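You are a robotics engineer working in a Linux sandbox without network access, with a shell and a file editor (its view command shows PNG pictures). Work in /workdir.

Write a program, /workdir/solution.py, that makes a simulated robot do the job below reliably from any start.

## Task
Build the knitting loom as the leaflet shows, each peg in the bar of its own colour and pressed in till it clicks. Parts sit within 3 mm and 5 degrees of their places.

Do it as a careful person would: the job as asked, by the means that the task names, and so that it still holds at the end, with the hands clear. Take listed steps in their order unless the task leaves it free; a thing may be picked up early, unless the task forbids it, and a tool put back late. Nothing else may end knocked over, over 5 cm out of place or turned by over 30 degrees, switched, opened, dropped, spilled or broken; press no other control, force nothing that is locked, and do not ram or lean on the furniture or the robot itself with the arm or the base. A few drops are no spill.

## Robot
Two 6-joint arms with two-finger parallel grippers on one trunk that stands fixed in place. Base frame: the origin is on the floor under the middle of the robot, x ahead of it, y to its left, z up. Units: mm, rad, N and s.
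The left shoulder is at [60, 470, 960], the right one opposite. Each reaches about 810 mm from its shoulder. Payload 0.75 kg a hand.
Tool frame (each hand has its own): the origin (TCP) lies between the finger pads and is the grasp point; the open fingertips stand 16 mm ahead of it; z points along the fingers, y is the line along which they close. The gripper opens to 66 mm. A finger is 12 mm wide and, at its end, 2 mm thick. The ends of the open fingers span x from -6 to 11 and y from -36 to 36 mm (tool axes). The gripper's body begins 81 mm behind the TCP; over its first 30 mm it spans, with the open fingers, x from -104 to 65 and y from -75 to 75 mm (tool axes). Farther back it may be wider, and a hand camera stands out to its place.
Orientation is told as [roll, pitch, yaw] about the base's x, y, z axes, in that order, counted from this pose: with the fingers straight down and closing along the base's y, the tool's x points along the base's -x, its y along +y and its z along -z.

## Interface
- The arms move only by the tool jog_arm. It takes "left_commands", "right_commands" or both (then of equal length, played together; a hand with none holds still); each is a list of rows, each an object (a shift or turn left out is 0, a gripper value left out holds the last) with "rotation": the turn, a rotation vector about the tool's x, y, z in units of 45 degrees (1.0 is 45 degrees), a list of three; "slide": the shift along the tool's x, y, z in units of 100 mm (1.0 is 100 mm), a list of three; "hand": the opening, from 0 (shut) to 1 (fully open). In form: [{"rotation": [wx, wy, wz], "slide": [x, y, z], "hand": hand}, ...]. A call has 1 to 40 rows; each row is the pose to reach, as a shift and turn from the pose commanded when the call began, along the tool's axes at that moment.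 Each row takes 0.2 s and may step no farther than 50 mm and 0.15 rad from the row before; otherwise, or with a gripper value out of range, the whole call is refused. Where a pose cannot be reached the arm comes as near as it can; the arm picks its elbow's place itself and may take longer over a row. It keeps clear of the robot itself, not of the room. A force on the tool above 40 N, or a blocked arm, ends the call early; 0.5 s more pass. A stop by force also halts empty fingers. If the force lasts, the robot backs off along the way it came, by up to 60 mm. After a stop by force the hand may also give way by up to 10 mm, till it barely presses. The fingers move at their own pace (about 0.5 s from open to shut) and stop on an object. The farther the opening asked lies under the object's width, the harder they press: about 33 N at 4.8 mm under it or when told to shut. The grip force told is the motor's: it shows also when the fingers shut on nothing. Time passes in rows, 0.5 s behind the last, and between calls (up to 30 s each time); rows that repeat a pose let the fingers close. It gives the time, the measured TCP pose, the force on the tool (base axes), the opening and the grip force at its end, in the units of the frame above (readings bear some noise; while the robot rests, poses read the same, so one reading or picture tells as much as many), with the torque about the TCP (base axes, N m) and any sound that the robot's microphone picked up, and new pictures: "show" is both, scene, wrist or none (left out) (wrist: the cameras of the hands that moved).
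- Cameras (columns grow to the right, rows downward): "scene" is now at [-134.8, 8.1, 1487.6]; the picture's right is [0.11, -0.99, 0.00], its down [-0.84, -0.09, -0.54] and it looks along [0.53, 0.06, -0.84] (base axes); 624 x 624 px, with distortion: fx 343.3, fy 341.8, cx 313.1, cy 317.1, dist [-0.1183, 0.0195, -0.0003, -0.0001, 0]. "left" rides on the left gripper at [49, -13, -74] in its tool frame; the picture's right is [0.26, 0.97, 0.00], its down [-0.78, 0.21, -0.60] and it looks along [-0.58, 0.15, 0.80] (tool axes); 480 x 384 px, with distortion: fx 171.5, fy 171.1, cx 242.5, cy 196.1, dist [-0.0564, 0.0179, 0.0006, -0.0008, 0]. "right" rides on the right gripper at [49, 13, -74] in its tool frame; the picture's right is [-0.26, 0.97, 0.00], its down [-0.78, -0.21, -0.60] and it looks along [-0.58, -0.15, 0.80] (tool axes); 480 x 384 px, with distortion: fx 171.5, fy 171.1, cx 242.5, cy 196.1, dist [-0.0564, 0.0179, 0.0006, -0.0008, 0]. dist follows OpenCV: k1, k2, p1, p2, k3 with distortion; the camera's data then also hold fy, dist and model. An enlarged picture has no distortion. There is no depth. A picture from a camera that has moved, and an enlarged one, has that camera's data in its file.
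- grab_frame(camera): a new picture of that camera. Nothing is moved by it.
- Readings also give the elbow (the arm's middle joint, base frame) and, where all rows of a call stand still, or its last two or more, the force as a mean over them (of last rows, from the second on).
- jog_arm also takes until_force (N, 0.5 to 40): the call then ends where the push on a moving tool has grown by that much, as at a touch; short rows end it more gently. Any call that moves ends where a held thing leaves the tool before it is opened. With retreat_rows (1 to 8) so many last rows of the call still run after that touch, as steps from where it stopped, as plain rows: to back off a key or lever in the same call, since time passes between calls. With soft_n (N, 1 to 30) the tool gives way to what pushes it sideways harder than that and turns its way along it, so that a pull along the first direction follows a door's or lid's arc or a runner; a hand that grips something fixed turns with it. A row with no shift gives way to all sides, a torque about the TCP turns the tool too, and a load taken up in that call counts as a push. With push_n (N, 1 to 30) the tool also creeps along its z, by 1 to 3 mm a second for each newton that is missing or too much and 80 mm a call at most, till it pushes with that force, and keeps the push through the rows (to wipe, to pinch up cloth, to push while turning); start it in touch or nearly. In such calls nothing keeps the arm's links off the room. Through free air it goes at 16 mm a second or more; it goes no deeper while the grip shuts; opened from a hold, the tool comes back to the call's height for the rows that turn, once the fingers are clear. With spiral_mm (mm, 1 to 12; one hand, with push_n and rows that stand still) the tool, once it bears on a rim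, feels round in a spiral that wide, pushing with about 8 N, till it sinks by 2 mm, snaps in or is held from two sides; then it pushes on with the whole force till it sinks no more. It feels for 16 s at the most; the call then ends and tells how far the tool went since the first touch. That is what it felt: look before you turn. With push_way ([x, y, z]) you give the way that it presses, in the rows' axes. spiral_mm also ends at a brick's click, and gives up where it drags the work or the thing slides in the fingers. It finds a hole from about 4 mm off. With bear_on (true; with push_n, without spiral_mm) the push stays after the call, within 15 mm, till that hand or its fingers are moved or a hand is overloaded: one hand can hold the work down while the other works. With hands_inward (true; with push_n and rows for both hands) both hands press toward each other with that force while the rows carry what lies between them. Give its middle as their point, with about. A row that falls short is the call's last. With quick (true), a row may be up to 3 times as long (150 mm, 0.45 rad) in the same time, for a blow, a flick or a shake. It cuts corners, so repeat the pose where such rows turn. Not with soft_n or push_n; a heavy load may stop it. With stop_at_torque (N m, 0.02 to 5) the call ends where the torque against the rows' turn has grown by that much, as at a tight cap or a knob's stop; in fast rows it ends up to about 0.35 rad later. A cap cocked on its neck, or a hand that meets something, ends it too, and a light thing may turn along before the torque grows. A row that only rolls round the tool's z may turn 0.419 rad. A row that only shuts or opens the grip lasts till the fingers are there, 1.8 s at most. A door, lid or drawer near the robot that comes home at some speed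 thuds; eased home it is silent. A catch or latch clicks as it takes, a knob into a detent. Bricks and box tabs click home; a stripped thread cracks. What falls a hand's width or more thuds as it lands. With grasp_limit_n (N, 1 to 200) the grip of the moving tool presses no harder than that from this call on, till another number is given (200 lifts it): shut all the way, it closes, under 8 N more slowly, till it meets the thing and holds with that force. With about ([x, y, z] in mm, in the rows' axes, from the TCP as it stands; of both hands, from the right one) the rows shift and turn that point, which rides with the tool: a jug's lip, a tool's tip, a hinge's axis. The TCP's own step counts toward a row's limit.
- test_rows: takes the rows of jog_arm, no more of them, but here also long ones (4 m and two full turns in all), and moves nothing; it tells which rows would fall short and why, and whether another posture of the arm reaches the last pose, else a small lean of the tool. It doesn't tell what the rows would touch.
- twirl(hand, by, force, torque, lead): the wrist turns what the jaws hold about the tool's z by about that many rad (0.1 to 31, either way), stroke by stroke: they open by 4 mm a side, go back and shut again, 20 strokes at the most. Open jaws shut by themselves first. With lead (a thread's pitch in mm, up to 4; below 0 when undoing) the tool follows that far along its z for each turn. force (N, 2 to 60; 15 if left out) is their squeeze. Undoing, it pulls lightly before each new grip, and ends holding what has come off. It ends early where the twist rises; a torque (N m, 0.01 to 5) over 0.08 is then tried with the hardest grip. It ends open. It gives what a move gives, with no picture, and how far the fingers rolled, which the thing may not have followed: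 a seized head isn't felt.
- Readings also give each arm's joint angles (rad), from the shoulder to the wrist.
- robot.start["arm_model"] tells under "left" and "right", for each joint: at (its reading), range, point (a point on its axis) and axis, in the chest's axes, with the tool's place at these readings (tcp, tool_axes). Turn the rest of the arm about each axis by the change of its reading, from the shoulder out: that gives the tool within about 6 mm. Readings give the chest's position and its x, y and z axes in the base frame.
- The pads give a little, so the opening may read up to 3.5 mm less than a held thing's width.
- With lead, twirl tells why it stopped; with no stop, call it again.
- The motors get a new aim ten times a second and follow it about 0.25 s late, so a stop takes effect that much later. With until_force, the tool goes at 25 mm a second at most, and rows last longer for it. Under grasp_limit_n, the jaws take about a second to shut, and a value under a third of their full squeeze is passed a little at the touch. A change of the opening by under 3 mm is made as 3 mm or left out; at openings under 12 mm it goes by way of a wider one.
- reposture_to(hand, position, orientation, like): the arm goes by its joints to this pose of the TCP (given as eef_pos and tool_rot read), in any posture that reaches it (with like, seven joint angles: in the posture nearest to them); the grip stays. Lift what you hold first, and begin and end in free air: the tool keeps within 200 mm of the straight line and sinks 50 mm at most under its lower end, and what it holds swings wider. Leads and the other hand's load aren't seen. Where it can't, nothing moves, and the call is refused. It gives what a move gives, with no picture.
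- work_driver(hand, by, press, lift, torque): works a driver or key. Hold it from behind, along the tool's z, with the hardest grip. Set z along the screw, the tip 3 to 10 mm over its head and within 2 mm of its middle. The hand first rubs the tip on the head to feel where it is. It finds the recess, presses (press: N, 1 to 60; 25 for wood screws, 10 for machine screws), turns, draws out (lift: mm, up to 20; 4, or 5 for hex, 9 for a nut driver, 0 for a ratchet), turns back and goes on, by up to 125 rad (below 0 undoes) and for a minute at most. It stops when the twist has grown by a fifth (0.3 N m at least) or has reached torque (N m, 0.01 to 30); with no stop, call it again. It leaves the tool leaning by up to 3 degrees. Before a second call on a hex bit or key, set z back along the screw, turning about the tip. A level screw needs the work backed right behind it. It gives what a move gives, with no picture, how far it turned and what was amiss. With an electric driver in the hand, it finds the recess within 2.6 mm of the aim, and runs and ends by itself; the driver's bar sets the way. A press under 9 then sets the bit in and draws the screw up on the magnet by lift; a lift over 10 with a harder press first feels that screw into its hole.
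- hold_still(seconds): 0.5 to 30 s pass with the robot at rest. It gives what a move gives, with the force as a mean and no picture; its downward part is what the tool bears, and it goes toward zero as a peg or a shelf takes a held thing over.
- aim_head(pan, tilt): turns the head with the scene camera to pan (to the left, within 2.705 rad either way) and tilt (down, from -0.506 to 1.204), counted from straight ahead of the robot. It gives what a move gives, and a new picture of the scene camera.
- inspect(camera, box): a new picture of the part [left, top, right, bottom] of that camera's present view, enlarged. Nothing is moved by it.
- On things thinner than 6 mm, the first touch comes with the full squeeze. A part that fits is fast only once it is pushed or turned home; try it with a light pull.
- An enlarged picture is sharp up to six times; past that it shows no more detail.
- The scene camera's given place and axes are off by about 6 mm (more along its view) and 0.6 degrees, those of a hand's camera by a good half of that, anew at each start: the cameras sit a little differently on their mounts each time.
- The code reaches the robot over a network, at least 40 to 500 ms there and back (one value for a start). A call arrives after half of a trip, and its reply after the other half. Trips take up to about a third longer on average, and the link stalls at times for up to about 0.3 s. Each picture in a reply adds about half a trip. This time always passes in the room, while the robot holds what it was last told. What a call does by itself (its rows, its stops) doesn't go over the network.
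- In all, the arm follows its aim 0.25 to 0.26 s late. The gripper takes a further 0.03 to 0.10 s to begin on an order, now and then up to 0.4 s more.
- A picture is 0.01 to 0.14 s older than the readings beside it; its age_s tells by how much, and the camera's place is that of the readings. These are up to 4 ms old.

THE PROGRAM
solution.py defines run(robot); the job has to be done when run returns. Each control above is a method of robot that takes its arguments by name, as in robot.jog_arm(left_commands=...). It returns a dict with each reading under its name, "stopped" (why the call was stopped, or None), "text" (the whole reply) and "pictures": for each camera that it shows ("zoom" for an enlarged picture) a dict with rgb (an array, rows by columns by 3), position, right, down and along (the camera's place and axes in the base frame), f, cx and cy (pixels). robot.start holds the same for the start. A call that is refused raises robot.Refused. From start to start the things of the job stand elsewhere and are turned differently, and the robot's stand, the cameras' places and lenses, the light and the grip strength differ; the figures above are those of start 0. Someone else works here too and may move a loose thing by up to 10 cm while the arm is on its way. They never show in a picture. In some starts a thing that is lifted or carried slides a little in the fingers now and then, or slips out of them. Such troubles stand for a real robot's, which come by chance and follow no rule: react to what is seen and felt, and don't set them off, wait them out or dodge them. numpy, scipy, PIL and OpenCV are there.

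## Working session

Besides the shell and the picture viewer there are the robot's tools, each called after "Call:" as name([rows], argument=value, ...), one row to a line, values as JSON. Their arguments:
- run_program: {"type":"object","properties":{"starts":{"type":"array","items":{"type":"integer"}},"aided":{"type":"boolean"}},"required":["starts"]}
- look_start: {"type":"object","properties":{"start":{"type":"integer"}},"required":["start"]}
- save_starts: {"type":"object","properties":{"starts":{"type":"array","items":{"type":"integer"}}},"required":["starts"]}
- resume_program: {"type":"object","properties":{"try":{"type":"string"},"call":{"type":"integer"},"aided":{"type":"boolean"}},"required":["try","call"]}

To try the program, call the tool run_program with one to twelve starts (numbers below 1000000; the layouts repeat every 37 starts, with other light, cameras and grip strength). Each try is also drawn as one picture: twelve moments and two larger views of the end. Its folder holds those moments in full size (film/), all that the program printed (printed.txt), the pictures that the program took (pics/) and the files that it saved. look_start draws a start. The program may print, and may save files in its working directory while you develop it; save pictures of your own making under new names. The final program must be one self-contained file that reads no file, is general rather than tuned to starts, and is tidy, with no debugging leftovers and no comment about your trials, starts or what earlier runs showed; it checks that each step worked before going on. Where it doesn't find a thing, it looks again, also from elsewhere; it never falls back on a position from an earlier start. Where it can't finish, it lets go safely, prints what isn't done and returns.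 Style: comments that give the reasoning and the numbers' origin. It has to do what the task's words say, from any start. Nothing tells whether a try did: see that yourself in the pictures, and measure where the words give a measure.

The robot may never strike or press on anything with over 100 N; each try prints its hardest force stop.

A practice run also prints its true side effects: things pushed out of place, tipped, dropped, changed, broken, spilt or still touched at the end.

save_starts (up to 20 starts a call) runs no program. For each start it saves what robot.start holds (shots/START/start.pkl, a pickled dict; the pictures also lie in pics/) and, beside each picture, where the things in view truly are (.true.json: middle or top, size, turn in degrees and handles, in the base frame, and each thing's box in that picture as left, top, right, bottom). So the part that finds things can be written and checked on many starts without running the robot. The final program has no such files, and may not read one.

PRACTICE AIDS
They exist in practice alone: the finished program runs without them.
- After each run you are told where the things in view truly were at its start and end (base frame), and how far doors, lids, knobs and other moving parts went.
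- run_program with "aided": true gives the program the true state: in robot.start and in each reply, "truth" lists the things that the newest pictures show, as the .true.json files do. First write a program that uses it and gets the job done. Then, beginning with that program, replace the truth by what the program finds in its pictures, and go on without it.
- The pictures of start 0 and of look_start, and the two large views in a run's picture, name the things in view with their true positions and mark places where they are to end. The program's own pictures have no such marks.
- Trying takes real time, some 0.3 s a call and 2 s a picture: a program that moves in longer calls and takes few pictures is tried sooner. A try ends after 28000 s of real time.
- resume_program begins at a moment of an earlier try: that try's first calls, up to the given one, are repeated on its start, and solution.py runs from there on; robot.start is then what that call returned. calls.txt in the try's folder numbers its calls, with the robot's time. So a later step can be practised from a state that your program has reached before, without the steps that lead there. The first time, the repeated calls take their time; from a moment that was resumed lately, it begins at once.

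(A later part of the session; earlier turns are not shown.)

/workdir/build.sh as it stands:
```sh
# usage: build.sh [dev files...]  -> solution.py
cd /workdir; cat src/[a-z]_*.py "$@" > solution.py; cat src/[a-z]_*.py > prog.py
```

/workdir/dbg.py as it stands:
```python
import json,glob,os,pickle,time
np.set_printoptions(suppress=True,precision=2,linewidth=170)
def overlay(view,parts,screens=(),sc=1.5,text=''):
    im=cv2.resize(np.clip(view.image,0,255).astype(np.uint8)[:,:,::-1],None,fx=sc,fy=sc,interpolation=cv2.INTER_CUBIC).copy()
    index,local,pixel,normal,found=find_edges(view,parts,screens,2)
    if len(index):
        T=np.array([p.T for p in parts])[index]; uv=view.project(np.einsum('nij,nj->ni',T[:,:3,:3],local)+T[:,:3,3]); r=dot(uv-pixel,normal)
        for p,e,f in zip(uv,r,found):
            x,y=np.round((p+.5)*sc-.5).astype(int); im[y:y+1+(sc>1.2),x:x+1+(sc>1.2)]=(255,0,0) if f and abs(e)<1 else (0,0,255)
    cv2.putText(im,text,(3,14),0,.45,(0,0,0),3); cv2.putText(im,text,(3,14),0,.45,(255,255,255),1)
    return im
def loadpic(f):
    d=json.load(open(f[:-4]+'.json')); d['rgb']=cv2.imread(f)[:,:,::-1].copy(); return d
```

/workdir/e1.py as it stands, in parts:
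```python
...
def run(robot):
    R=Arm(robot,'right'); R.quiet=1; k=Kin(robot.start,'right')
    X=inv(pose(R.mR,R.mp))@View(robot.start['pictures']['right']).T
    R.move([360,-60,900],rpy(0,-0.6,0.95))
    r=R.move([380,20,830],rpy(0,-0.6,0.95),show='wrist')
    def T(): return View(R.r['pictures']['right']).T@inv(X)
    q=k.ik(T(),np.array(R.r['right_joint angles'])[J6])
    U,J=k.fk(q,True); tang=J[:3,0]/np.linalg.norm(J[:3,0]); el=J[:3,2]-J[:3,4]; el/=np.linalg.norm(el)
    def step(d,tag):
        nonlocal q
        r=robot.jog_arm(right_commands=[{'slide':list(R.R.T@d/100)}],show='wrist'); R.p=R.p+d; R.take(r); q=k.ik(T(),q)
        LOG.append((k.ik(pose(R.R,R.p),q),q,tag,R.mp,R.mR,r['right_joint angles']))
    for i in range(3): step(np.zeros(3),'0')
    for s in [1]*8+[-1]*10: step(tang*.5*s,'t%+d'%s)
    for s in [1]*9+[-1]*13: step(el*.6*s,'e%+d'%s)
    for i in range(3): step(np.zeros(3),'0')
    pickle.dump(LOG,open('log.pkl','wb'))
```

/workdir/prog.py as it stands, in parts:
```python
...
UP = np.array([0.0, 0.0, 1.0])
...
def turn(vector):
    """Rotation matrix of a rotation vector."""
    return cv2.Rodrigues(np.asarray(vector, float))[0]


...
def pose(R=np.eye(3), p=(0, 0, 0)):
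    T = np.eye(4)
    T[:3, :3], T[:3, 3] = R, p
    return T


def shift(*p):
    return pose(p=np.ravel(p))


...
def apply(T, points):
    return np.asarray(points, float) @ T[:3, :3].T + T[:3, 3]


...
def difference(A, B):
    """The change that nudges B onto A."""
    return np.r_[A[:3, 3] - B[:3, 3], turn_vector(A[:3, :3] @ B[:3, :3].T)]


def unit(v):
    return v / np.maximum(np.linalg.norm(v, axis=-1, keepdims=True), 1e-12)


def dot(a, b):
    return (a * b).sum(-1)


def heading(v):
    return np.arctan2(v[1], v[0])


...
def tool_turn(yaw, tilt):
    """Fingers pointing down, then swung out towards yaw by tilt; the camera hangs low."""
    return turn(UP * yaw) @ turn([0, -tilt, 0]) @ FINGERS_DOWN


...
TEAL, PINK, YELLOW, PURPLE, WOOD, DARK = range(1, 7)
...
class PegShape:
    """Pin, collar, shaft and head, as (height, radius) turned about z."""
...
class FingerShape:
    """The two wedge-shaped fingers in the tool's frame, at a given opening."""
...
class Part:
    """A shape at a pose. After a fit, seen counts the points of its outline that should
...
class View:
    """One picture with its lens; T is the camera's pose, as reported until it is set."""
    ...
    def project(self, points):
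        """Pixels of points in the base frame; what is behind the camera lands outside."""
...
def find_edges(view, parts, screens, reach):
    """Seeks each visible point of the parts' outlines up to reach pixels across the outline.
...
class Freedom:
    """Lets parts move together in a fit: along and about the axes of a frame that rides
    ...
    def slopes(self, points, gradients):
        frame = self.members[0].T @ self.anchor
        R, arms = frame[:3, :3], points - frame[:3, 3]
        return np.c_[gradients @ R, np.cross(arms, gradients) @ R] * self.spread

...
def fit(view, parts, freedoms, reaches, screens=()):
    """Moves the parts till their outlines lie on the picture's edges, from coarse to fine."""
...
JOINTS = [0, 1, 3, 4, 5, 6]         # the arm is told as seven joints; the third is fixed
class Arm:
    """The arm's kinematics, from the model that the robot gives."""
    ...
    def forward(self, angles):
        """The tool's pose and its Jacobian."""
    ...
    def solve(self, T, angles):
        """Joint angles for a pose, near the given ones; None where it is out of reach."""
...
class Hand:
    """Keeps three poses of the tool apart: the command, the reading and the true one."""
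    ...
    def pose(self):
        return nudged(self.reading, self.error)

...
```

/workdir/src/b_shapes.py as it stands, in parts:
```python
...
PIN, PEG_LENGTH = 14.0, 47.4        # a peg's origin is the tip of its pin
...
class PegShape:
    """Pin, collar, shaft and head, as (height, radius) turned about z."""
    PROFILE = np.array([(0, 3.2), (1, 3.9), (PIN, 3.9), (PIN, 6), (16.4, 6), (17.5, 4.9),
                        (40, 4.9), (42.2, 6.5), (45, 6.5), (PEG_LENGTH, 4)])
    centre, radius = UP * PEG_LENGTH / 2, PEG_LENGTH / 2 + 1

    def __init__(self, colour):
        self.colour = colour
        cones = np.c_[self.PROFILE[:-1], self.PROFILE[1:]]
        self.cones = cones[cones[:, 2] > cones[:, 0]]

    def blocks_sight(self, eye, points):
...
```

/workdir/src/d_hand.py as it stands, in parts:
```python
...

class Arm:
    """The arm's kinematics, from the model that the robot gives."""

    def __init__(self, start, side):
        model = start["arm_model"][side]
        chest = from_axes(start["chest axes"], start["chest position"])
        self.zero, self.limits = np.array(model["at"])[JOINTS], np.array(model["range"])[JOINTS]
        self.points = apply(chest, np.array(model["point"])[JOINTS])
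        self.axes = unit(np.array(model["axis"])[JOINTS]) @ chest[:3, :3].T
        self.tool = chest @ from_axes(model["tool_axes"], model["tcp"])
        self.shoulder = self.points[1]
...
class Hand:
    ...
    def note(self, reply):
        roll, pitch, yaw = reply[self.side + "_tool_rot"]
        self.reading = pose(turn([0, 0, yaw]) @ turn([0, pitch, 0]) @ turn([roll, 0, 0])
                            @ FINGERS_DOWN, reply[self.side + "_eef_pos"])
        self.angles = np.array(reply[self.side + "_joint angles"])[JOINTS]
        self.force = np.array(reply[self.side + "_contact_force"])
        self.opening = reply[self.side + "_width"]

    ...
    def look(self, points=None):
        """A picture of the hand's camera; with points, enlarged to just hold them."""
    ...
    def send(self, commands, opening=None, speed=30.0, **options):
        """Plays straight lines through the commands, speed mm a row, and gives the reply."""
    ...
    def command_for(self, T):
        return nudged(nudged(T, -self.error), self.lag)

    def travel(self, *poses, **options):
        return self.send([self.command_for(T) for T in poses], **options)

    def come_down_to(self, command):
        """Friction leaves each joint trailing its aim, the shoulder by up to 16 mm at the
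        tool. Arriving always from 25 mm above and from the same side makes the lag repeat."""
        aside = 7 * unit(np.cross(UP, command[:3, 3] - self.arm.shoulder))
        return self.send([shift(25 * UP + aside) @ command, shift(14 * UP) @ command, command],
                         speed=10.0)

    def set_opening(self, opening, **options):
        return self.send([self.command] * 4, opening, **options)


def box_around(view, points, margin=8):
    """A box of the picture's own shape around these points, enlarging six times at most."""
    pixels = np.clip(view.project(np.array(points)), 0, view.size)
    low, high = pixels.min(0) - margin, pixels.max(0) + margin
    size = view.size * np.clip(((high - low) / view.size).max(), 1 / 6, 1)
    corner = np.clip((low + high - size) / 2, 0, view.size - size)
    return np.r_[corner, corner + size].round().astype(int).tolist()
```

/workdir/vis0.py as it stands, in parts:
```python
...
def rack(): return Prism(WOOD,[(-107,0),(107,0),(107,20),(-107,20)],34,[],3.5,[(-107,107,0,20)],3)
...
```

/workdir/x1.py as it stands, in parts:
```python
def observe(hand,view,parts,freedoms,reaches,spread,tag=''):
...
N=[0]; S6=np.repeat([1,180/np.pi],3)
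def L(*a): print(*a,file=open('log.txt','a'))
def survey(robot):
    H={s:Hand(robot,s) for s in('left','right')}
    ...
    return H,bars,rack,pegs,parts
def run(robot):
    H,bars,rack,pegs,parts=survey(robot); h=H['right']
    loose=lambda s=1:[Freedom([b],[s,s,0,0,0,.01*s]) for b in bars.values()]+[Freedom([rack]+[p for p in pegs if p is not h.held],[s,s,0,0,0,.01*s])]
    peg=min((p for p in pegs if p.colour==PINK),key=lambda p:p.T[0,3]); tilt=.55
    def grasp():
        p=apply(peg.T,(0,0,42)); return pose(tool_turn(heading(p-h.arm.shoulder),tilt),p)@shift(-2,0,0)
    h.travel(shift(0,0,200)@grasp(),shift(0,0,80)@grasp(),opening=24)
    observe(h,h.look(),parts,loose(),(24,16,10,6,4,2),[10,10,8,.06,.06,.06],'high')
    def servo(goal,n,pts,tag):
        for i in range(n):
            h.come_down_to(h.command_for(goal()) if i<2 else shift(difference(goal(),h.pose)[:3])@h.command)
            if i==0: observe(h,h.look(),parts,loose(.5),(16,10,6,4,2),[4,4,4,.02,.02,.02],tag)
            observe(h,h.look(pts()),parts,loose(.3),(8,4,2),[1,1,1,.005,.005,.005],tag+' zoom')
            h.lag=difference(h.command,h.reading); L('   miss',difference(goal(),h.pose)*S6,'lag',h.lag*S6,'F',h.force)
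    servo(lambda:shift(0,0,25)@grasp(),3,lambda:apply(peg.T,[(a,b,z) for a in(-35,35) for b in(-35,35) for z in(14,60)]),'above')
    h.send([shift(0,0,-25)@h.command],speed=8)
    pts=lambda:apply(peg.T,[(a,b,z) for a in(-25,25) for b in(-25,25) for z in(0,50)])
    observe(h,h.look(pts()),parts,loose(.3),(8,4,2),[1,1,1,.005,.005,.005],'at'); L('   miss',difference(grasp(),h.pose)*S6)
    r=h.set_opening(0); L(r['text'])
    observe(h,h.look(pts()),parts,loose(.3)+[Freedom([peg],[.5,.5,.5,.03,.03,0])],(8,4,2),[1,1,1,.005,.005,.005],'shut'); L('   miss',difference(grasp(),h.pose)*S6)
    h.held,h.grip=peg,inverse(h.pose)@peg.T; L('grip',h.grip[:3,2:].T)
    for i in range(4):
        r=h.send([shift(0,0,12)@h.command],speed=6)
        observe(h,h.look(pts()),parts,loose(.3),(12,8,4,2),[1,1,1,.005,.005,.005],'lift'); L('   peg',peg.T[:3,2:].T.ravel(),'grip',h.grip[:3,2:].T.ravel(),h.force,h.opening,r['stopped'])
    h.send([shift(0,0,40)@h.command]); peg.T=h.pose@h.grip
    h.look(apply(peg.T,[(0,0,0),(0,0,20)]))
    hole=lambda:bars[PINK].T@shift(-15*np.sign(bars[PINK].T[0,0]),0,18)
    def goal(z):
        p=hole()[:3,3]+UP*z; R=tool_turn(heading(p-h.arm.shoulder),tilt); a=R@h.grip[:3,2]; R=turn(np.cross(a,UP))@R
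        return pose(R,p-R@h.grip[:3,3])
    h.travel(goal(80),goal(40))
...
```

View /workdir/m.png

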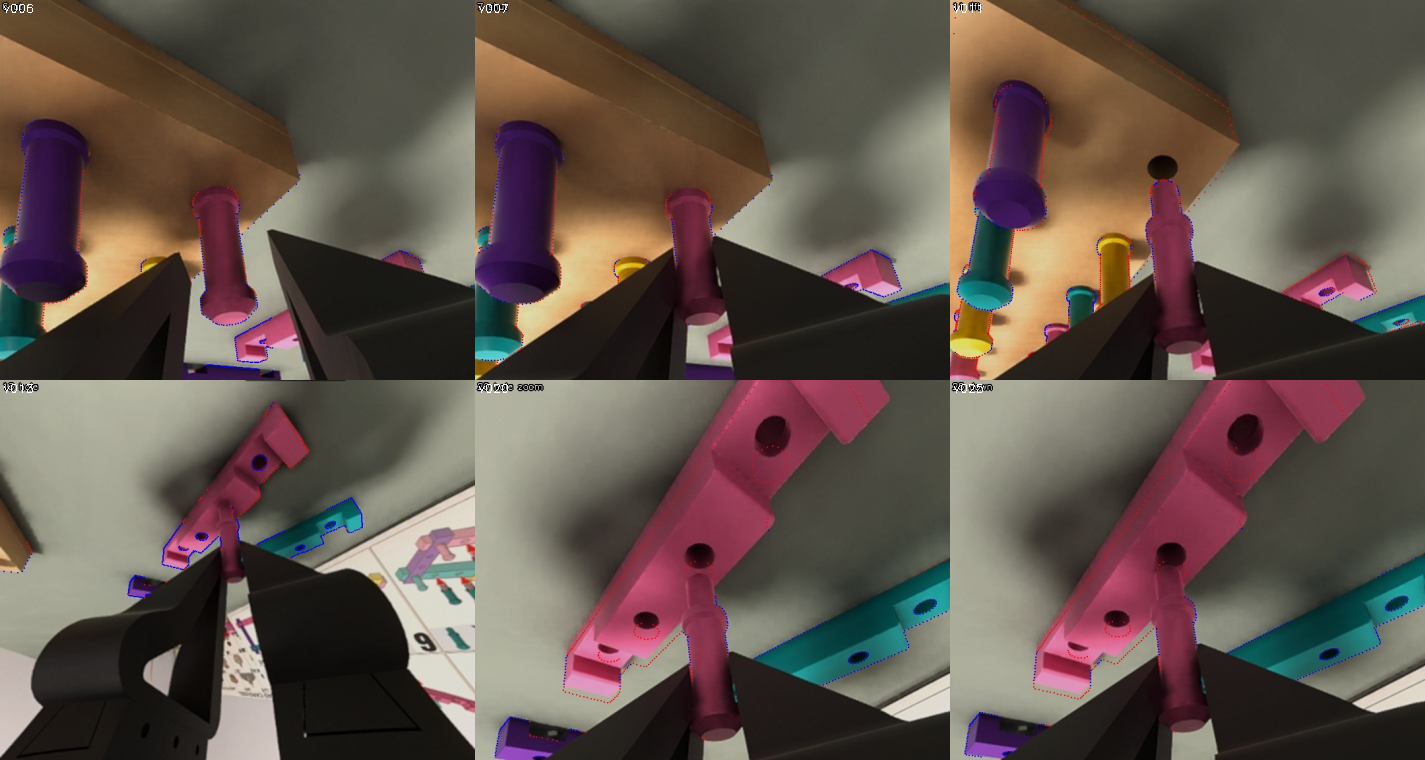

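```bash
cd /workdir && python - <<'E'
import pickle,numpy as np
np.set_printoptions(suppress=True,precision=2,linewidth=170)
L=pickle.load(open('runs/011_start3/log.pkl','rb'))
c0,q0=L[0][:2]; print(c0,(c0-q0)*1e3)
for l in L[2:44:1]: print(l[2],((l[0]-c0)*1e3)[[0,1,2,4]],((l[1]-q0)*1e3))
E
cat runs/014_start0/calls.txt | sed -n 30,36p | cut -c1-200
```

```text
[ 1.    0.64  1.54 -0.08  0.37  0.12] [ 2.85  8.92 -3.44 10.22 -1.23 -7.88]
0 [ 0. -0.  0. -0.] [ 0.18  0.45 -1.17 -0.13  0.   -0.03]
t+1 [ 1.06  0.02 -0.04  0.09] [ 1.36  1.49 -2.71 -1.93  0.3   3.06]
t+1 [ 2.12  0.04 -0.08  0.19] [ 1.35  1.77 -3.2  -2.7   0.25  4.  ]
t+1 [ 3.17  0.07 -0.13  0.28] [ 1.46  1.98 -3.58 -2.71  0.31  3.96]
t+1 [ 4.23  0.09 -0.18  0.38] [ 3.27  2.01 -3.97 -5.03  0.4   8.37]
t+1 [ 5.29  0.12 -0.23  0.48] [ 4.76  2.29 -4.11 -7.2   0.54 11.75]
t+1 [ 6.35  0.15 -0.28  0.59] [ 5.04  2.6  -4.3  -7.3   0.51 11.92]
t+1 [ 7.4   0.17 -0.34  0.7 ] [ 6.62  3.4  -4.96 -9.23  0.25 16.13]
t+1 [ 8.46  0.21 -0.4   0.81] [ 7.04  3.71 -5.54 -9.63  0.46 16.52]
t-1 [ 7.4   0.17 -0.34  0.7 ] [ 7.43  4.01 -6.1  -9.93  0.65 16.97]
t-1 [ 6.35  0.15 -0.28  0.59] [ 7.37  4.58 -6.79 -9.8   0.77 16.7 ]
t-1 [ 5.29  0.12 -0.23  0.48] [ 7.38  4.57 -6.76 -9.94  0.71 16.9 ]
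t-1 [ 4.23  0.09 -0.18  0.38] [ 7.2   4.98 -7.19 -8.77  0.85 14.78]
t-1 [ 3.17  0.07 -0.13  0.28] [ 7.21  5.23 -7.28 -8.98  0.9  15.12]
t-1 [ 2.12  0.04 -0.08  0.19] [ 7.08  5.25 -6.94 -8.79  0.76 14.97]
t-1 [ 1.06  0.02 -0.04  0.09] [ 4.7   5.44 -7.02 -5.44  0.9   8.37]
t-1 [-0.  0. -0.  0.] [ 4.58  5.46 -6.67 -5.34  0.74  8.33]
t-1 [-1.06 -0.02  0.04 -0.09] [ 3.76  5.69 -6.36 -4.53  0.51  6.76]
t-1 [-2.12 -0.04  0.07 -0.17] [ 2.87  4.97 -5.07 -3.03  0.31  4.07]
e+1 [-2.04 -0.02  2.05 -2.16] [ 1.88  5.11 -4.95 -2.33  0.22  2.78]
e+1 [-1.97 -0.    4.02 -4.14] [ 0.97  5.62 -5.82 -0.41 -0.36 -0.16]
e+1 [-1.9   0.02  5.99 -6.12] [ 0.96  5.82 -4.29 -1.05 -1.17  1.12]
e+1 [-1.82  0.05  7.96 -8.1 ] [ 0.72  6.37 -3.67 -1.53 -2.74  1.38]
e+1 [ -1.75   0.08   9.91 -10.08] [ 0.57  6.77  2.99 -0.25 -7.5   0.09]
e+1 [ -1.67   0.11  11.87 -12.05] [ 0.58  6.53  4.58 -0.32 -8.27  0.11]
e+1 [ -1.6    0.15  13.82 -14.03] [  0.53   6.34   7.6   -2.09 -12.8    1.39]
e+1 [ -1.53   0.19  15.76 -16.  ] [  0.62   6.49   8.07  -2.39 -12.94   1.69]
e+1 [ -1.45   0.24  17.7  -17.98] [  0.5    6.7    9.79  -2.14 -15.42   1.41]
e-1 [ -1.53   0.19  15.76 -16.  ] [  0.58   6.88  10.17  -2.41 -15.38   1.69]
e-1 [ -1.6    0.15  13.82 -14.03] [  0.53   6.81  11.06  -2.31 -15.71   1.56]
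e-1 [ -1.67   0.11  11.87 -12.05] [  0.44   6.86  11.33  -2.46 -15.72   1.65]
e-1 [ -1.75   0.08   9.91 -10.08] [  0.44   6.89  11.26  -2.52 -15.58   1.71]
e-1 [-1.82  0.05  7.96 -8.1 ] [  0.42   7.33  11.23  -2.37 -15.83   1.6 ]
e-1 [-1.9   0.02  5.99 -6.12] [  0.68   7.25  10.05  -2.96 -10.85   2.27]
e-1 [-1.97 -0.    4.02 -4.14] [  0.6    7.32   9.55  -2.68 -10.79   1.97]
e-1 [-2.04 -0.02  2.05 -2.16] [ 0.51  7.38  8.95 -1.99 -9.39  1.95]
e-1 [-2.12 -0.04  0.07 -0.17] [ 0.3   7.67  4.42 -1.32 -6.07  0.91]
e-1 [-2.19 -0.05 -1.91  1.81] [ 0.12  8.49  0.99 -0.75 -1.86  0.64]
e-1 [-2.26 -0.05 -3.9   3.79] [ 0.28  8.57 -3.56  0.09 -1.05 -0.59]
e-1 [-2.34 -0.06 -5.89  5.78] [ 0.23  8.82 -4.48  0.09 -0.15 -0.54]
e-1 [-2.41 -0.06 -7.89  7.77] [ 0.1   8.56 -5.08  1.75  3.09 -2.18]
0 [-2.41 -0.06 -7.89  7.77] [-0.16  8.58 -5.88  2.3   3.43 -2.78]
30 43.1 s jog_arm
31 43.5 s grab_frame
32 45.8 s jog_arm
33 46.1 s grab_frame
34 46.8 s inspect
35 49.2 s jog_arm
36 49.6 s inspect
```

```bash
cd /workdir/runs/014_start0 && python - <<'E'
import cv2,numpy as np,glob
a=cv2.imread('pics/029_zoom.png') if glob.glob('pics/029_zoom.png') else None
print(sorted(glob.glob('pics/02[5-9]*.png')+glob.glob('pics/03[0-6]*.png')))
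a=cv2.imread(sorted(glob.glob('pics/02[5-9]*zoom.png'))[-1]); b=cv2.imread(sorted(glob.glob('pics/0*zoom.png'))[-19])[90:282,120:360]
f=lambda im:(255*(im/255.)**.7).astype(np.uint8)
cv2.imwrite('../../m.png',np.hstack([cv2.resize(f(a),None,fx=1.5,fy=1.5,interpolation=cv2.INTER_CUBIC),cv2.resize(f(b),None,fx=3,fy=3,interpolation=cv2.INTER_CUBIC)]))
E
```

```text
['pics/025_zoom.png', 'pics/028_zoom.png', 'pics/030_zoom.png', 'pics/032_zoom.png', 'pics/035_zoom.png']
```

View /workdir/m.png

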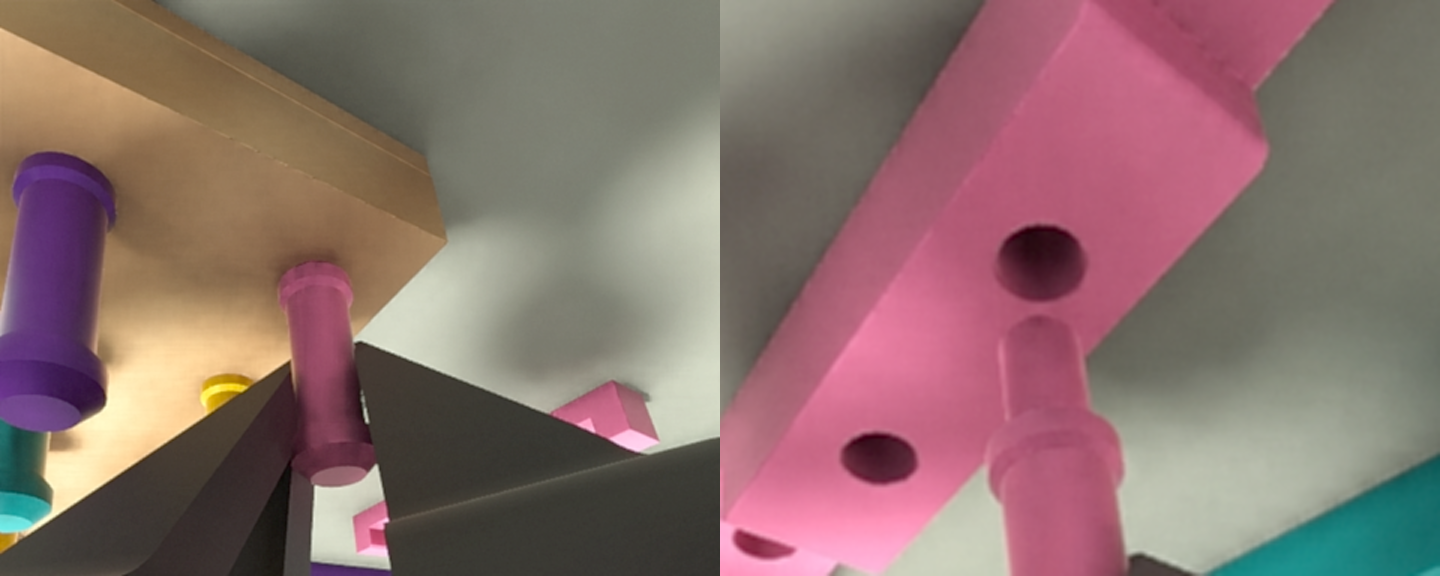

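```bash
cd /workdir && cat > t9.py <<'E'
exec(open('prog.py').read()); exec(open('dbg.py').read())
S=pickle.load(open('shots/0/start.pkl','rb'))
class R: start=S
h=Hand(R,'right'); h.camera=shift(-1.65,3.64,5.07)@h.told_camera
def prof(p):
    r0,z1,rp,rc,zc,zs,rs,za,zb,rh,zd,rt=p
    return np.array([(0,r0),(z1,rp),(14,rp),(14,rc),(zc,rc),(zs,rs),(za,rs),(zb,rh),(zd,rh),(47.4,rt)])
p=np.array([2.6,2,3.9,6,16.4,17.5,4.9,40,42.2,6.5,45,4.]); sig=np.array([1,1,.3,.3,.5,.5,.3,.5,.5,.05,.5,.5])
p0=p.copy(); ims=[]
D=[]
for n in('030','032'):
    v=View(loadpic(f'runs/014_start0/pics/{n}_zoom.png'),1.1); v.T=h.camera.copy(); z=unit(np.array([-.5,0.0,-.86])); x=unit(np.cross([0,1,0],z))
    D.append((v,Part(PegShape(PINK),pose(np.array([x,np.cross(z,x),z]).T,(22.5,0,36)))))
fing=Part(FingerShape(8.6),np.eye(4))
for it in range(6):
    PegShape.PROFILE=prof(p); H=np.diag(1/sig**2); g=(p-p0)/sig**2
    for v,peg in D:
        peg.shape=PegShape(PINK); F=Freedom([peg],[2,2,2,.05,.05,0]); fit(v,[peg],[F],(12,8,4,3),[fing])
        idx,loc,pix,nor,found=find_edges(v,[peg],[fing],3); loc,pix,nor=loc[found],pix[found],nor[found]
        P0=prof(p); rz=np.c_[loc[:,2],np.hypot(loc[:,0],loc[:,1])]; u=unit(loc*(1,1,0))
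        a,b=P0[:-1],P0[1:]; t=np.clip(dot(rz[:,None]-a,b-a)/dot(b-a,b-a),0,1); k=np.linalg.norm(a+t[...,None]*(b-a)-rz[:,None],axis=2).argmin(1); t=t[np.arange(len(k)),k][:,None]
        def res(p):
            Q=prof(p); q=Q[k]*(1-t)+Q[k+1]*t; return dot(v.project(apply(peg.T,u*q[:,1:]+UP*q[:,:1]))-pix,nor)
        r=res(p); Jp=np.array([(res(p+e*1e-3)-r)*1e3 for e in np.eye(len(p))]).T; W=apply(peg.T,loc); gr=np.stack([dot(v.project(W+.01*e)-v.project(W),nor)*100 for e in np.eye(3)],1); Jh=F.slopes(W,gr)
        w=1/(1+(r/.7)**2)/.25; A=np.linalg.inv(Jh.T@(Jh*w[:,None])+np.eye(6)); B=Jp.T@(Jh*w[:,None]); H+=Jp.T@(Jp*w[:,None])-B@A@B.T; g+=Jp.T@(w*r)-B@A@(Jh.T@(w*r))
    p=p-np.linalg.solve(H,g); print(p,[(peg.seen,round(peg.support,2),peg.T[:3,3]) for v,peg in D])
print(np.sqrt(np.diag(np.linalg.inv(H))))
for v,peg in D:
    c=v.project(apply(peg.T,[(0,0,22)]))[0].astype(int)*4; im=overlay(v,[peg],[fing],4); ims.append(im[max(0,c[1]-420):,c[0]-200:c[0]+200][:800])
n=min(len(i) for i in ims); cv2.imwrite('m.png',np.hstack([(255*(i[:n]/255.)**.7).astype(np.uint8) for i in ims]))
E
python t9.py
```

```text
[ 2.6   1.48  3.73  5.93 16.47 17.5   4.9  40.   42.2   6.5  45.    4.17] [(96, np.float64(0.83), array([22.94,  0.27, 35.53])), (97, np.float64(0.81), array([22.84,  0.22, 35.97]))]
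[ 2.37  1.66  3.69  5.91 16.56 17.5   4.91 40.   42.2   6.5  45.    4.11] [(97, np.float64(0.91), array([22.94,  0.35, 35.33])), (97, np.float64(0.94), array([22.87,  0.26, 35.58]))]
[ 2.35  1.67  3.67  5.9  16.6  17.5   4.93 40.   42.2   6.5  45.    4.11] [(103, np.float64(0.88), array([23.14,  0.38, 35.23])), (99, np.float64(0.96), array([23.1 ,  0.33, 35.31]))]
[ 2.37  1.64  3.66  5.89 16.6  17.5   4.93 40.   42.2   6.5  45.    4.09] [(99, np.float64(0.95), array([23.17,  0.4 , 35.2 ])), (99, np.float64(0.96), array([23.14,  0.34, 35.26]))]
[ 2.37  1.64  3.66  5.89 16.62 17.5   4.93 40.   42.2   6.5  45.    4.1 ] [(99, np.float64(0.9), array([23.17,  0.4 , 35.21])), (99, np.float64(0.95), array([23.14,  0.35, 35.22]))]
[ 2.38  1.62  3.65  5.89 16.61 17.5   4.93 40.   42.2   6.5  45.    4.13] [(99, np.float64(0.94), array([23.16,  0.4 , 35.2 ])), (98, np.float64(0.96), array([23.14,  0.34, 35.23]))]
[0.28 0.28 0.03 0.06 0.17 0.5  0.05 0.5  0.5  0.05 0.5  0.39]
```

View /workdir/m.png

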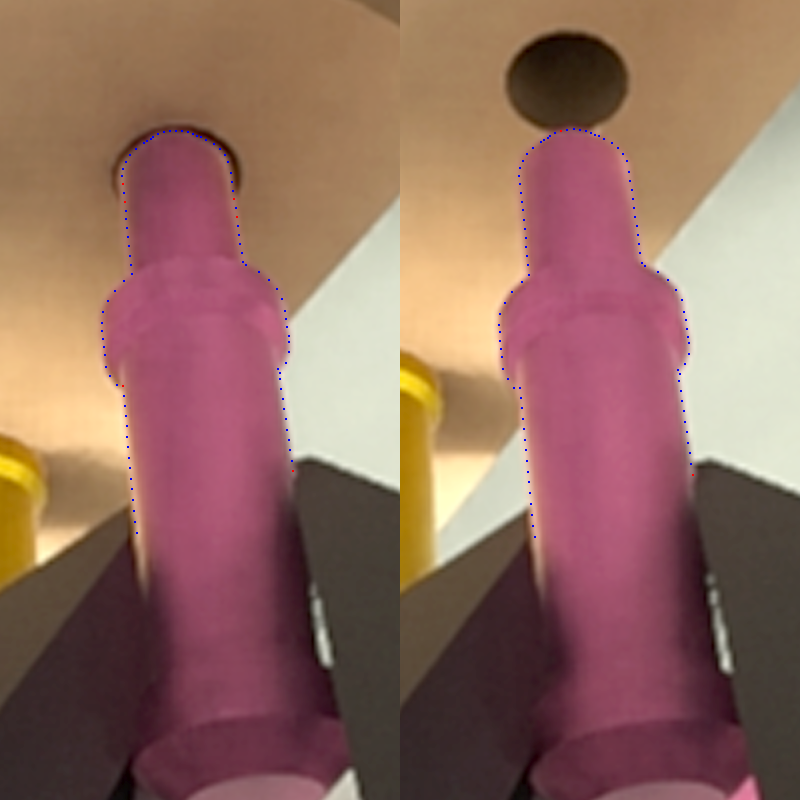

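```bash
cd /workdir
cat t7.py | head -30; python - <<'E'
import pickle
P=pickle.load(open('/workdir/runs/010_start3/press.pkl','rb')); print(len(P),type(P[0]),[type(x) for x in P[0]])
E
```

```text
import pickle,numpy as np,cv2,glob
from kin0 import *
S=pickle.load(open('shots/3/start.pkl','rb'));k=Kin(S,'right')
f=lambda a,n=6:''.join(f'{x:{n}.1f}' for x in a)
L=pickle.load(open(sorted(glob.glob('runs/*'))[-1]+'/log.pkl','rb'))
a=L[0][1][0]; Q=rv([0,0,a]).T
tip=np.array([20,0,28.])
for i,(c,q,tag,mp,mR,qr) in enumerate(L):
    print(f'{tag:4}',f((q-L[0][1])*1e3),'| c-m',f((c-q)*1e3),'| tip',f(Q@(app(k.fk(q),tip)-app(k.fk(L[0][1]),tip)),5),'| rd',f(Q@(mp+mR@tip-app(k.fk(q),tip)),5))
12 <class 'tuple'> [<class 'numpy.ndarray'>, <class 'numpy.ndarray'>, <class 'numpy.ndarray'>, <class 'numpy.ndarray'>, <class 'dict'>]
```

```bash
cd /workdir && cat > /tmp/q4.py <<'E'
exec(open('prog.py').read()); exec(open('dbg.py').read())
S=pickle.load(open('shots/3/start.pkl','rb')); A=Arm(S,'right')
P=pickle.load(open('runs/010_start3/press.pkl','rb'))
X=[];Y=[]
for cp,cR,mp,mR,r in P:
    q0=np.array(r['right_joint angles'])[JOINTS]; q=A.solve(pose(mR,mp),q0); c=A.solve(pose(cR,cp),q0)
    J=A.forward(q)[1]; F=r.get('right_mean force',r['right_contact_force']); tau=-(J[:3].T@np.array(F)/1e3+J[3:].T@np.array(r['right_ft_torque']))
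    print(((c-q)*1e3).round(0),tau,np.array(F),mp)
    X.append(c-q);Y.append(tau)
X=np.array(X)[:-1];Y=np.array(Y)[:-1]
print([np.polyfit(X[:,j],Y[:,j],1).round(2) for j in range(6)], q)
E
python /tmp/q4.py
```

```text
Traceback (most recent call last):
  File "/tmp/q4.py", line 6, in <module>
    q0=np.array(r['right_joint angles'])[JOINTS]; q=A.solve(pose(mR,mp),q0); c=A.solve(pose(cR,cp),q0)
                                                                                       ~~~~^^^^^^^
  File "<string>", line 34, in pose
ValueError: could not broadcast input array from shape (6,) into shape (3,3)
```

```bash
cd /workdir && grep -n "press\|PR\b" runs/010_start3/solution.py | tail; sed -i 's/^for cp,cR,mp,mR,r in P:/for c,q,mp,mR,r in P:/; s/^    q0=np.array.*$/    pass/' /tmp/q4.py; python /tmp/q4.py
```

```text
215:    pickle.dump(P,open('press.pkl','wb'))
[  1.   7.   4.  -0. -12.   0.] [-0.12  0.76 -1.61  0.03 -1.09  0.03] [-4.6 -6.3  4.1] [-4.6 -6.3  4.1]
[ 2.  8.  2. -2. -9.  2.] [-0.17  0.09 -2.21  0.   -1.32  0.01] [-5.2 -6.9  3.3] [-5.2 -6.9  3.3]
[ 2.  9.  1. -3. -7.  3.] [-0.11  0.76 -1.22 -0.03 -0.87 -0.01] [-3.7 -5.   3.7] [-3.7 -5.   3.7]
[ 3. 10.  0. -5. -7.  6.] [ 0.1   0.93 -0.97  0.   -0.75 -0.01] [-3.1 -4.7  3.8] [-3.1 -4.7  3.8]
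[ 2. 10.  0. -4. -6.  5.] [-0.01  0.81 -0.95 -0.05 -0.71 -0.03] [-3.  -4.3  3.5] [-3.  -4.3  3.5]
[  2.  14.  -0.  -5. -11.   5.] [-0.08  2.26 -1.86 -0.03 -1.39 -0.02] [-7.  -9.8  8.4] [-7.  -9.8  8.4]
[ 2. 22. -3. -5. -9.  6.] [-0.07  3.6  -1.76 -0.06 -1.49 -0.04] [ -8.5 -11.9  11.6] [ -8.5 -11.9  11.6]
[  2.  30.  -5.  -2. -12.   2.] [-0.12  5.18 -1.5  -0.03 -1.57 -0.01] [ -9.9 -13.8  15.2] [ -9.9 -13.8  15.2]
[  2.  36.  -4.  -2. -13.   2.] [ 0.27  7.32 -0.7   0.   -1.36 -0.01] [-10.3 -15.6  19.3] [-10.3 -15.6  19.3]
[  2.  43.  -6.  -2. -11.   3.] [ 0.07  8.34 -1.7  -0.04 -2.02 -0.04] [-14.2 -20.5  23.3] [-14.2 -20.5  23.3]
[  2.  51.  -7.  -4. -13.   5.] [-0.62  9.46 -1.94 -0.05 -2.22 -0.01] [-17.2 -22.8  26.3] [-17.2 -22.8  26.3]
[ -3.  57.  -4.   5. -16.  -8.] [-0.17 -0.08  0.13 -0.09  0.15 -0.07] [ 0.   0.6 -0.5] [ 0.   0.6 -0.5]
[array([118.45,  -0.32]), array([216.46,  -1.08]), array([ 7.91, -1.48]), array([11.01,  0.01]), array([142.32,   0.09]), array([-7.05,  0.01])] [ 0.97  0.84  1.45 -0.02  0.23  0.05]
```

```bash
cd /workdir && python - <<'E'
s=open('src/b_shapes.py').read()
s=s.replace("""[(0, 3.2), (1, 3.9), (PIN, 3.9), (PIN, 6), (16.4, 6), (17.5, 4.9),
                        (40, 4.9), (42.2, 6.5), (45, 6.5), (PEG_LENGTH, 4)]""","""[(0, 2.4), (1.6, 3.7), (PIN, 3.7), (PIN, 5.9), (16.6, 5.9), (17.5, 4.9),
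                        (40, 4.9), (42.2, 6.5), (45, 6.5), (PEG_LENGTH, 4.1)]""")
open('src/b_shapes.py','w').write(s)
s=open('src/d_hand.py').read()
i=s.index("    def come_down_to"); j=s.index("    def set_opening")
s=s[:i]+'''    def come_down_to(self, command):
        """Friction leaves each joint trailing its aim, the shoulder by 0.04 rad between up
        and down. Arriving always from well above, beyond and beside makes the lag repeat."""
        reach = (command[:3, 3] - self.arm.shoulder) * (1, 1, 0)
        out = unit(reach)
        away = 0.065 * np.linalg.norm(reach) * UP + 8 * out + 7 * np.cross(UP, out)
        self.send([shift(away) @ command], speed=25.0)
        return self.send([shift(height * UP) @ command for height in (16, 10, 6, 3, 1, 0)], speed=12.0)

    def with_joints(self, command, change):
        return self.arm.forward(self.arm.solve(command, self.angles) + change)[0]

    def joint_lag(self):
        return self.arm.solve(self.command, self.angles) - self.arm.solve(self.reading, self.angles)

    def pressing(self, command, force, point):
        """The command that presses straight down at point: each joint's aim is set ahead by
        its share of the load. Merely aiming lower would push outward just as hard."""
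        T, J = self.arm.forward(self.angles)
        load = np.r_[-force * UP, np.cross(point - self.pose[:3, 3], -force * UP)]
        return self.with_joints(command, load @ J / 1000 / STIFFNESS)

'''+s[j:]
s=s.replace("""

class Arm:""","""STIFFNESS = np.array([60.0, 216.0, 200.0, 11.0, 80.0, 10.0])    # N m / rad, from pressing


class Arm:""",1).replace("fixed\nSTIFF","fixed\nSTIFF")
open('src/d_hand.py','w').write(s)
s=open('x1.py').read()
i=s.index("    for i in range(4):\n        r=h.send([shift(0,0,12)")
s=s[:i]+'''    L('jlag',h.joint_lag()*1e3)
    h.send([h.with_joints(h.command,np.array([0,-.036,0,0,.012,0]))])
    for i in range(4):
        observe(h,h.look(pts()),parts,loose(1),(12,8,4,2),[1,1,1,.005,.005,.005],'lift'); L('   peg',peg.T[:3,2:].T.ravel(),'jlag',h.joint_lag()*1e3,h.force,rack.T[:2,3])
        r=h.send([shift(0,0,7)@h.command],speed=4)
    h.send([shift(0,0,40)@h.command]); peg.T=h.pose@h.grip
    hole=lambda:bars[PINK].T@shift(-15*np.sign(bars[PINK].T[0,0]),0,18)
    def goal(z):
        p=hole()[:3,3]+UP*z; R=tool_turn(heading(p-h.arm.shoulder),tilt); a=R@h.grip[:3,2]; R=turn(np.cross(a,UP))@R
        return pose(R,p-R@h.grip[:3,3])
    h.travel(goal(80)); h.come_down_to(h.command_for(goal(20)))
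    observe(h,h.look(),parts,loose(2),(24,16,10,6,4,2),[6,6,6,.03,.03,.03],'high'); h.lag=difference(h.command,h.reading)
    pts=lambda:apply(hole(),[(a,b,z) for a in(-25,25) for b in(-25,25) for z in(-10,40)])
    servo(lambda:goal(4),6,pts,'hole')
    def rep(r):
        observe(h,h.look(pts()),parts,loose(1),(12,8,4,2),[1,1,1,.005,.005,.005],'down')
        J=h.arm.forward(h.angles)[1]; F=r.get('right_mean force',h.force); tau=-(J[:3].T@F/1e3+J[3:].T@r['right_ft_torque'])
        L('   tip',(peg.T[:3,3]-hole()[:3,3]).round(1),peg.T[:2,2],'bar',bars[PINK].T[:2,3].round(1),'F',np.round(F,1),'jl',(h.joint_lag()*1e3).round()[[1,2,4]],'tau',tau[[1,2,4]].round(1),h.opening,r['stopped'],[k+str(r[k]) for k in r if 'sound' in k])
        if r['stopped'] or 'click' in r['text']: L([l for l in r['text'].split('\\n') if not l.startswith(('left','right','chest'))]); return True
    for i in range(6):
        c=shift(0,0,-3)@h.command
        if rep(h.send([c,c,c],speed=2)): return
    base=h.command
    for F in(4,8,12,16,20,24,28,32):
        c=h.pressing(base,F,peg.T[:3,3])
        if rep(h.send([c,c,c],speed=4)): break
    rep(h.send([base]*3,speed=10)); rep(h.set_opening(24))
'''
open('x1.py','w').write(s)
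E
sed -n '/^FULL_OPENING/,+5p' src/d_hand.py; sh build.sh dbg.py x1.py
```

```text
FULL_OPENING = 66.0
JOINTS = [0, 1, 3, 4, 5, 6]         # the arm is told as seven joints; the third is fixed
STIFFNESS = np.array([60.0, 216.0, 200.0, 11.0, 80.0, 10.0])    # N m / rad, from pressing


class Arm:
```

Call:
run_program(starts=[0], aided=true)

```text
start 0: the program ran to its end; ended at 114 s after 85 calls; force stops 1, the hardest at 40 N; side effects: none; picture: runs/015_start0/film.png
truly, at the start (base frame, mm): loom bar middle [474.0, 150.0, 749.0], turned -15.0 degrees; loom bar middle [476.0, 72.0, 749.0], turned -2.0 degrees; loom bar middle [304.0, 123.0, 749.0], turned 87.0 degrees; loom bar middle [624.0, 114.0, 749.0], turned 85.0 degrees; loom peg middle [442.0, -87.0, 770.0], turned 92.0 degrees; loom peg middle [550.0, -83.0, 770.0], turned 92.0 degrees; loom peg middle [405.0, -50.0, 770.0], turned 92.0 degrees; loom peg middle [513.0, -47.0, 770.0], turned 92.0 degrees; loom peg middle [477.0, -48.0, 770.0], turned 92.0 degrees; loom peg middle [585.0, -44.0, 770.0], turned 92.0 degrees; loom peg middle [514.0, -85.0, 770.0], turned 92.0 degrees; loom peg middle [586.0, -82.0, 770.0], turned 92.0 degrees; loom peg middle [441.0, -49.0, 770.0], turned 92.0 degrees; loom peg middle [478.0, -86.0, 770.0], turned 92.0 degrees; loom peg middle [549.0, -46.0, 770.0], turned 92.0 degrees; loom peg middle [406.0, -88.0, 770.0], turned 92.0 degrees
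truly, at the end (base frame, mm): loom bar middle [474.0, 150.0, 749.0], turned -15.0 degrees; loom bar middle [477.0, 73.0, 749.0], turned 0.0 degrees; loom bar middle [304.0, 123.0, 749.0], turned 87.0 degrees; loom bar middle [624.0, 114.0, 749.0], turned 85.0 degrees; loom peg middle [442.0, -89.0, 770.0], turned 92.0 degrees; loom peg middle [462.0, 73.0, 768.0], turned 96.0 degrees; loom peg middle [476.0, -49.0, 770.0], turned 92.0 degrees; loom peg middle [440.0, -51.0, 770.0], turned 92.0 degrees; loom peg middle [478.0, -87.0, 770.0], turned 93.0 degrees; loom peg middle [406.0, -90.0, 770.0], turned 92.0 degrees; peg holder middle [495.0, -68.0, 750.0], turned 3.0 degrees; loom leaflet middle [510.0, 342.0, 873.0], turned 6.0 degrees; large cotton reel middle [797.0, 150.0, 757.0], turned 90.0 degrees; large cotton reel middle [797.0, 210.0, 757.0], turned 90.0 degrees; small cotton reel middle [797.0, 270.0, 752.0], turned 90.0 degrees; large cotton reel middle [855.0, 150.0, 757.0], turned 90.0 degrees
```

```bash
cd /workdir && grep '^   \|^\[\|^jlag' runs/015_start0/log.txt | tr -s ' ' | cut -c1-300
```

```text
 miss [-1.21 -2.96 -7.21 -0.49 -0.01 -0.26] lag [-1.06 -2.58 -7.61 -0.56 0.13 -0.22] F [0.3 1.4 4.1]
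 miss [-0.19 -0.03 0.09 -0.1 0.11 0.12] lag [-1.13 -2.64 -7.49 -0.67 0.25 -0.07] F [-0.2 1. 2.9]
 miss [ 0.03 -0.16 -0.38 -0.09 0.1 0.13] lag [-1.02 -2.76 -7.87 -0.66 0.23 -0.06] F [0. 0.9 3.8]
 miss [-0.54 -0.51 -0.75 -0.11 0.2 0.15]
 miss [-0.1 0.01 -0.54 0.14 0.43 0.15]
jlag [-0.32 12.6 5.07 5.05 -5.33 -3.5 ]
 peg [ 0.01 0.01 1. 409.78 -41.83 745.89] jlag [ -0.16 -20.79 4.54 -6.52 -2.26 6.29] [ 3.3 3.8 -3.2] [500.84 -56.76]
 peg [ 0.02 0.03 1. 408.49 -43.6 747.6 ] jlag [ -0.56 -30.86 4.3 -0.14 -0.55 0.65] [ 5.5 5.3 -5.7] [500.49 -57.26]
 peg [ 0.03 0.04 1. 407.9 -44.65 755.08] jlag [ -0.44 -29.09 0.87 0.48 -0.49 -0.09] [ 3.3 4.3 -5.5] [500.41 -57.77]
 peg [ 0.03 0.03 1. 407.75 -44.96 761.57] jlag [ -0.56 -28.52 -1.06 1.53 0.17 -1.34] [ 2.3 5.1 -5.4] [500.37 -58.04]
 miss [-1.15 -0.38 -0.93 0.02 -0.54 0.24] lag [-0.53 -1.81 -5.12 -0.06 0.14 0.07] F [-2.7 -3.4 2.7]
 miss [ 1.29 0.17 3.48 -0.13 0.11 -0.38] lag [ 0.7 -2.2 -1.8 -0.1 0.19 -0.25] F [4.6 7.1 3.3]
 miss [-0.24 2.05 1.74 0.04 0.01 -0.45] lag [ 0.56 -0.65 0.26 0.16 0.07 -0.24] F [4.9 6.7 2. ]
 miss [-0.56 -0.46 -3.41 0.04 0.04 -0.45] lag [ 0.02 -1.33 -3.25 -0.03 0.25 -0.25] F [2.8 5.1 2. ]
 miss [ 0.18 0.68 -0.65 -0.06 0.14 -0.51] lag [ 0.35 -1.25 -3.7 -0. 0.21 -0.23] F [-0.4 0.1 1.7]
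 miss [-0.74 -0.1 -3.41 -0.41 0.23 -0.61] lag [-0.23 -2.18 -6.95 -0.32 0.47 -0.23] F [2.2 4.3 2.7]
 tip [-2.1 -0.9 3.7] [-0.01 -0.01] bar [482. 84.1] F [2. 3.3 2.9] jl [10. 0. -1.] tau [2.4 2. 0.8] 8.9 None []
 tip [-2.3 -1. 0.4] [-0.01 -0.01] bar [482.3 84.1] F [-0.4 -0.1 3.7] jl [ 9. 1. -1.] tau [2.2 1.1 0.1] 8.9 None []
 tip [-2.1 -0.8 0.3] [-0.02 -0.02] bar [482.4 84.4] F [-3.9 -3.9 6. ] jl [14. 0. -3.] tau [ 3. 0.7 -0.5] 8.9 None []
 tip [-2.2 -0.6 0.3] [-0.02 -0.02] bar [482.8 85. ] F [-2.7 -3.6 7.3] jl [18. 1. -2.] tau [ 3.9 1.4 -0.3] 8.9 None []
 tip [-2. -0.4 0.3] [-0.02 -0.03] bar [483.2 85.4] F [-5.4 -6.8 8.3] jl [23. -0. -2.] tau [ 4. 0.7 -0.8] 8.9 None []
 tip [-0.7 -0.3 -4.1] [-0.02 -0.03] bar [482.3 85.4] F [-6.2 -7.6 8.7] jl [19. 3. -1.] tau [ 4.2 0.7 -0.8] 8.9 None []
 tip [-0.5 -0.3 -9.5] [-0.01 -0.02] bar [481.2 83.9] F [-3.1 -3.9 9.7] jl [27. 4. 7.] tau [ 5.4 2.1 -0.1] 8.9 None []
 tip [ -0.4 -0.1 -10. ] [-0.01 -0.02] bar [481.1 83.8] F [ 2.9 4.5 13.5] jl [38. 13. 10.] tau [9.8 6.5 2.1] 8.9 None []
 tip [ -0.4 -0.2 -14. ] [-0. -0.01] bar [480.5 82.8] F [ 2.2 3. 16.3] jl [46. 19. 15.] tau [12. 7.6 2.6] 8.9 None []
 tip [ -0.5 -0.3 -14.1] [-0. -0.01] bar [480.4 82.8] F [ 5.3 6.8 20.5] jl [59. 26. 20.] tau [15.7 10.6 4. ] 8.9 None []
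 tip [ -0.5 -0.3 -14.2] [-0. -0.01] bar [480.4 82.6] F [11.8 16. 25.3] jl [72. 32. 26.] tau [20.4 15. 5.9] 8.9 None []
 tip [ -0.7 -0.6 -14.3] [-0. -0.01] bar [480.3 82.6] F [13.4 18.2 31.4] jl [85. 38. 31.] tau [24.9 18.1 6.9] 8.9 None []
 tip [ -0.9 -0.7 -14. ] [-0. -0.01] bar [480.2 82.8] F [-3. -3.3 2.4] jl [ 1. -3. 3.] tau [ 0.7 -0.5 -0.7] 8.6 stopped in row 4 (right hand): the force on the tool passed its limit at 40 N (the readings are from after the stop); the commanded pose is now the measured one []
['clock: 108.0', 'head pan, tilt: [0.099, 0.899]', 'stops so far: 1, the hardest at 40 N', 'stopped in row 4 (right hand): the force on the tool passed its limit at 40 N (the readings are from after the stop); the commanded pose is now the measured one']
 tip [ -1. -1.1 -13.5] [-0.01 -0.01] bar [481.3 82.9] F [ -8.5 -12.3 1.7] jl [11. -8. -0.] tau [-1.4 -3.4 -2.4] 8.6 None []
 tip [ -0. -0. -13.8] [-0.01 -0.01] bar [481.2 82.4] F [-0. -0.3 0.1] jl [11. -7. -2.] tau [-0.2 -0.2 -0.2] 23.8 None []
```

```bash
cd /workdir && cat >> dbg.py <<'E'
def L(*a): print(*a,file=open('log.txt','a'))
S6=np.repeat([1,180/np.pi],3)
class Spy:
    def __init__(s,robot): s._r=robot; s.start=robot.start; s.Refused=robot.Refused; s.n=0; s.seen=set(); s.clock=0; s.truth=None
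    def __getattr__(s,name):
        def call(**k):
            s.n+=1; r=getattr(s._r,name)(**k); s.clock=r.get('clock',s.clock); s.truth=r.get('truth',s.truth)
            for l in r['text'].split('\n'):
                if l and not l.startswith(('left','right','chest','clock','head pan','stops so')):
                    key=(name,l[:14])
                    if name in('inspect','grab_frame','aim_head') and key in s.seen: continue
                    s.seen.add(key); L('   TEXT',s.n,name,l[:230])
            new=set(r)-s.seen; s.seen|=new
            if new and s.n>1: L('   KEYS',{k:str(r[k])[:80] for k in new})
            return r
        return call
E
python - <<'E'
s=open('/workdir/x1.py').read()
s=s.replace("def L(*a): print(*a,file=open('log.txt','a'))\n","")
s=s.replace("def run(robot):\n","def run(robot):\n    robot=Spy(robot)\n")
s=s.replace("""    pts=lambda:apply(hole(),""","""    c=h.command.copy(); jl=lambda:(h.joint_lag()*1e3).round()[[0,1,2,4]]
    out=unit((c[:3,3]-h.arm.shoulder)*(1,1,0)); rd=lambda:((h.reading-c)[:3,3]@np.array([out,np.cross(UP,out),UP]).T).round(1)
    for kind,up,hs in(('same',44,(16,10,6,3,1,0)),('slow',44,list(range(30,-1,-2))),('fast',60,(20,0))):
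        for i in range(4):
            h.send([shift(up*UP+8*out+7*np.cross(UP,out))@c],speed=25); a=jl()
            h.send([shift(z*UP)@c for z in hs],speed=25 if kind=='fast' else 12); b=jl(); p=rd(); h.note(robot.hold_still(seconds=2))
            L('   ',kind,a,b,p,jl(),rd())
    pts=lambda:apply(hole(),""")
s=s.replace("servo(lambda:goal(4),6,pts,'hole')","servo(lambda:goal(6),3,pts,'hole')")
s=s.replace("for i in range(6):\n        c=shift(0,0,-3)@h.command","for i in range(3):\n        c=shift(0,0,-6)@h.command").replace("(4,8,12,16,20,24,28,32)","(4,8,12,16,20,24)")
open('/workdir/x1.py','w').write(s)
s=open('/workdir/src/d_hand.py').read()
s=s.replace("[60.0, 216.0, 200.0, 11.0, 80.0, 10.0]","[60.0, 260.0, 380.0, 11.0, 180.0, 10.0]")
open('/workdir/src/d_hand.py','w').write(s)
E
sh build.sh dbg.py x1.py
```

```text
(no output)
```

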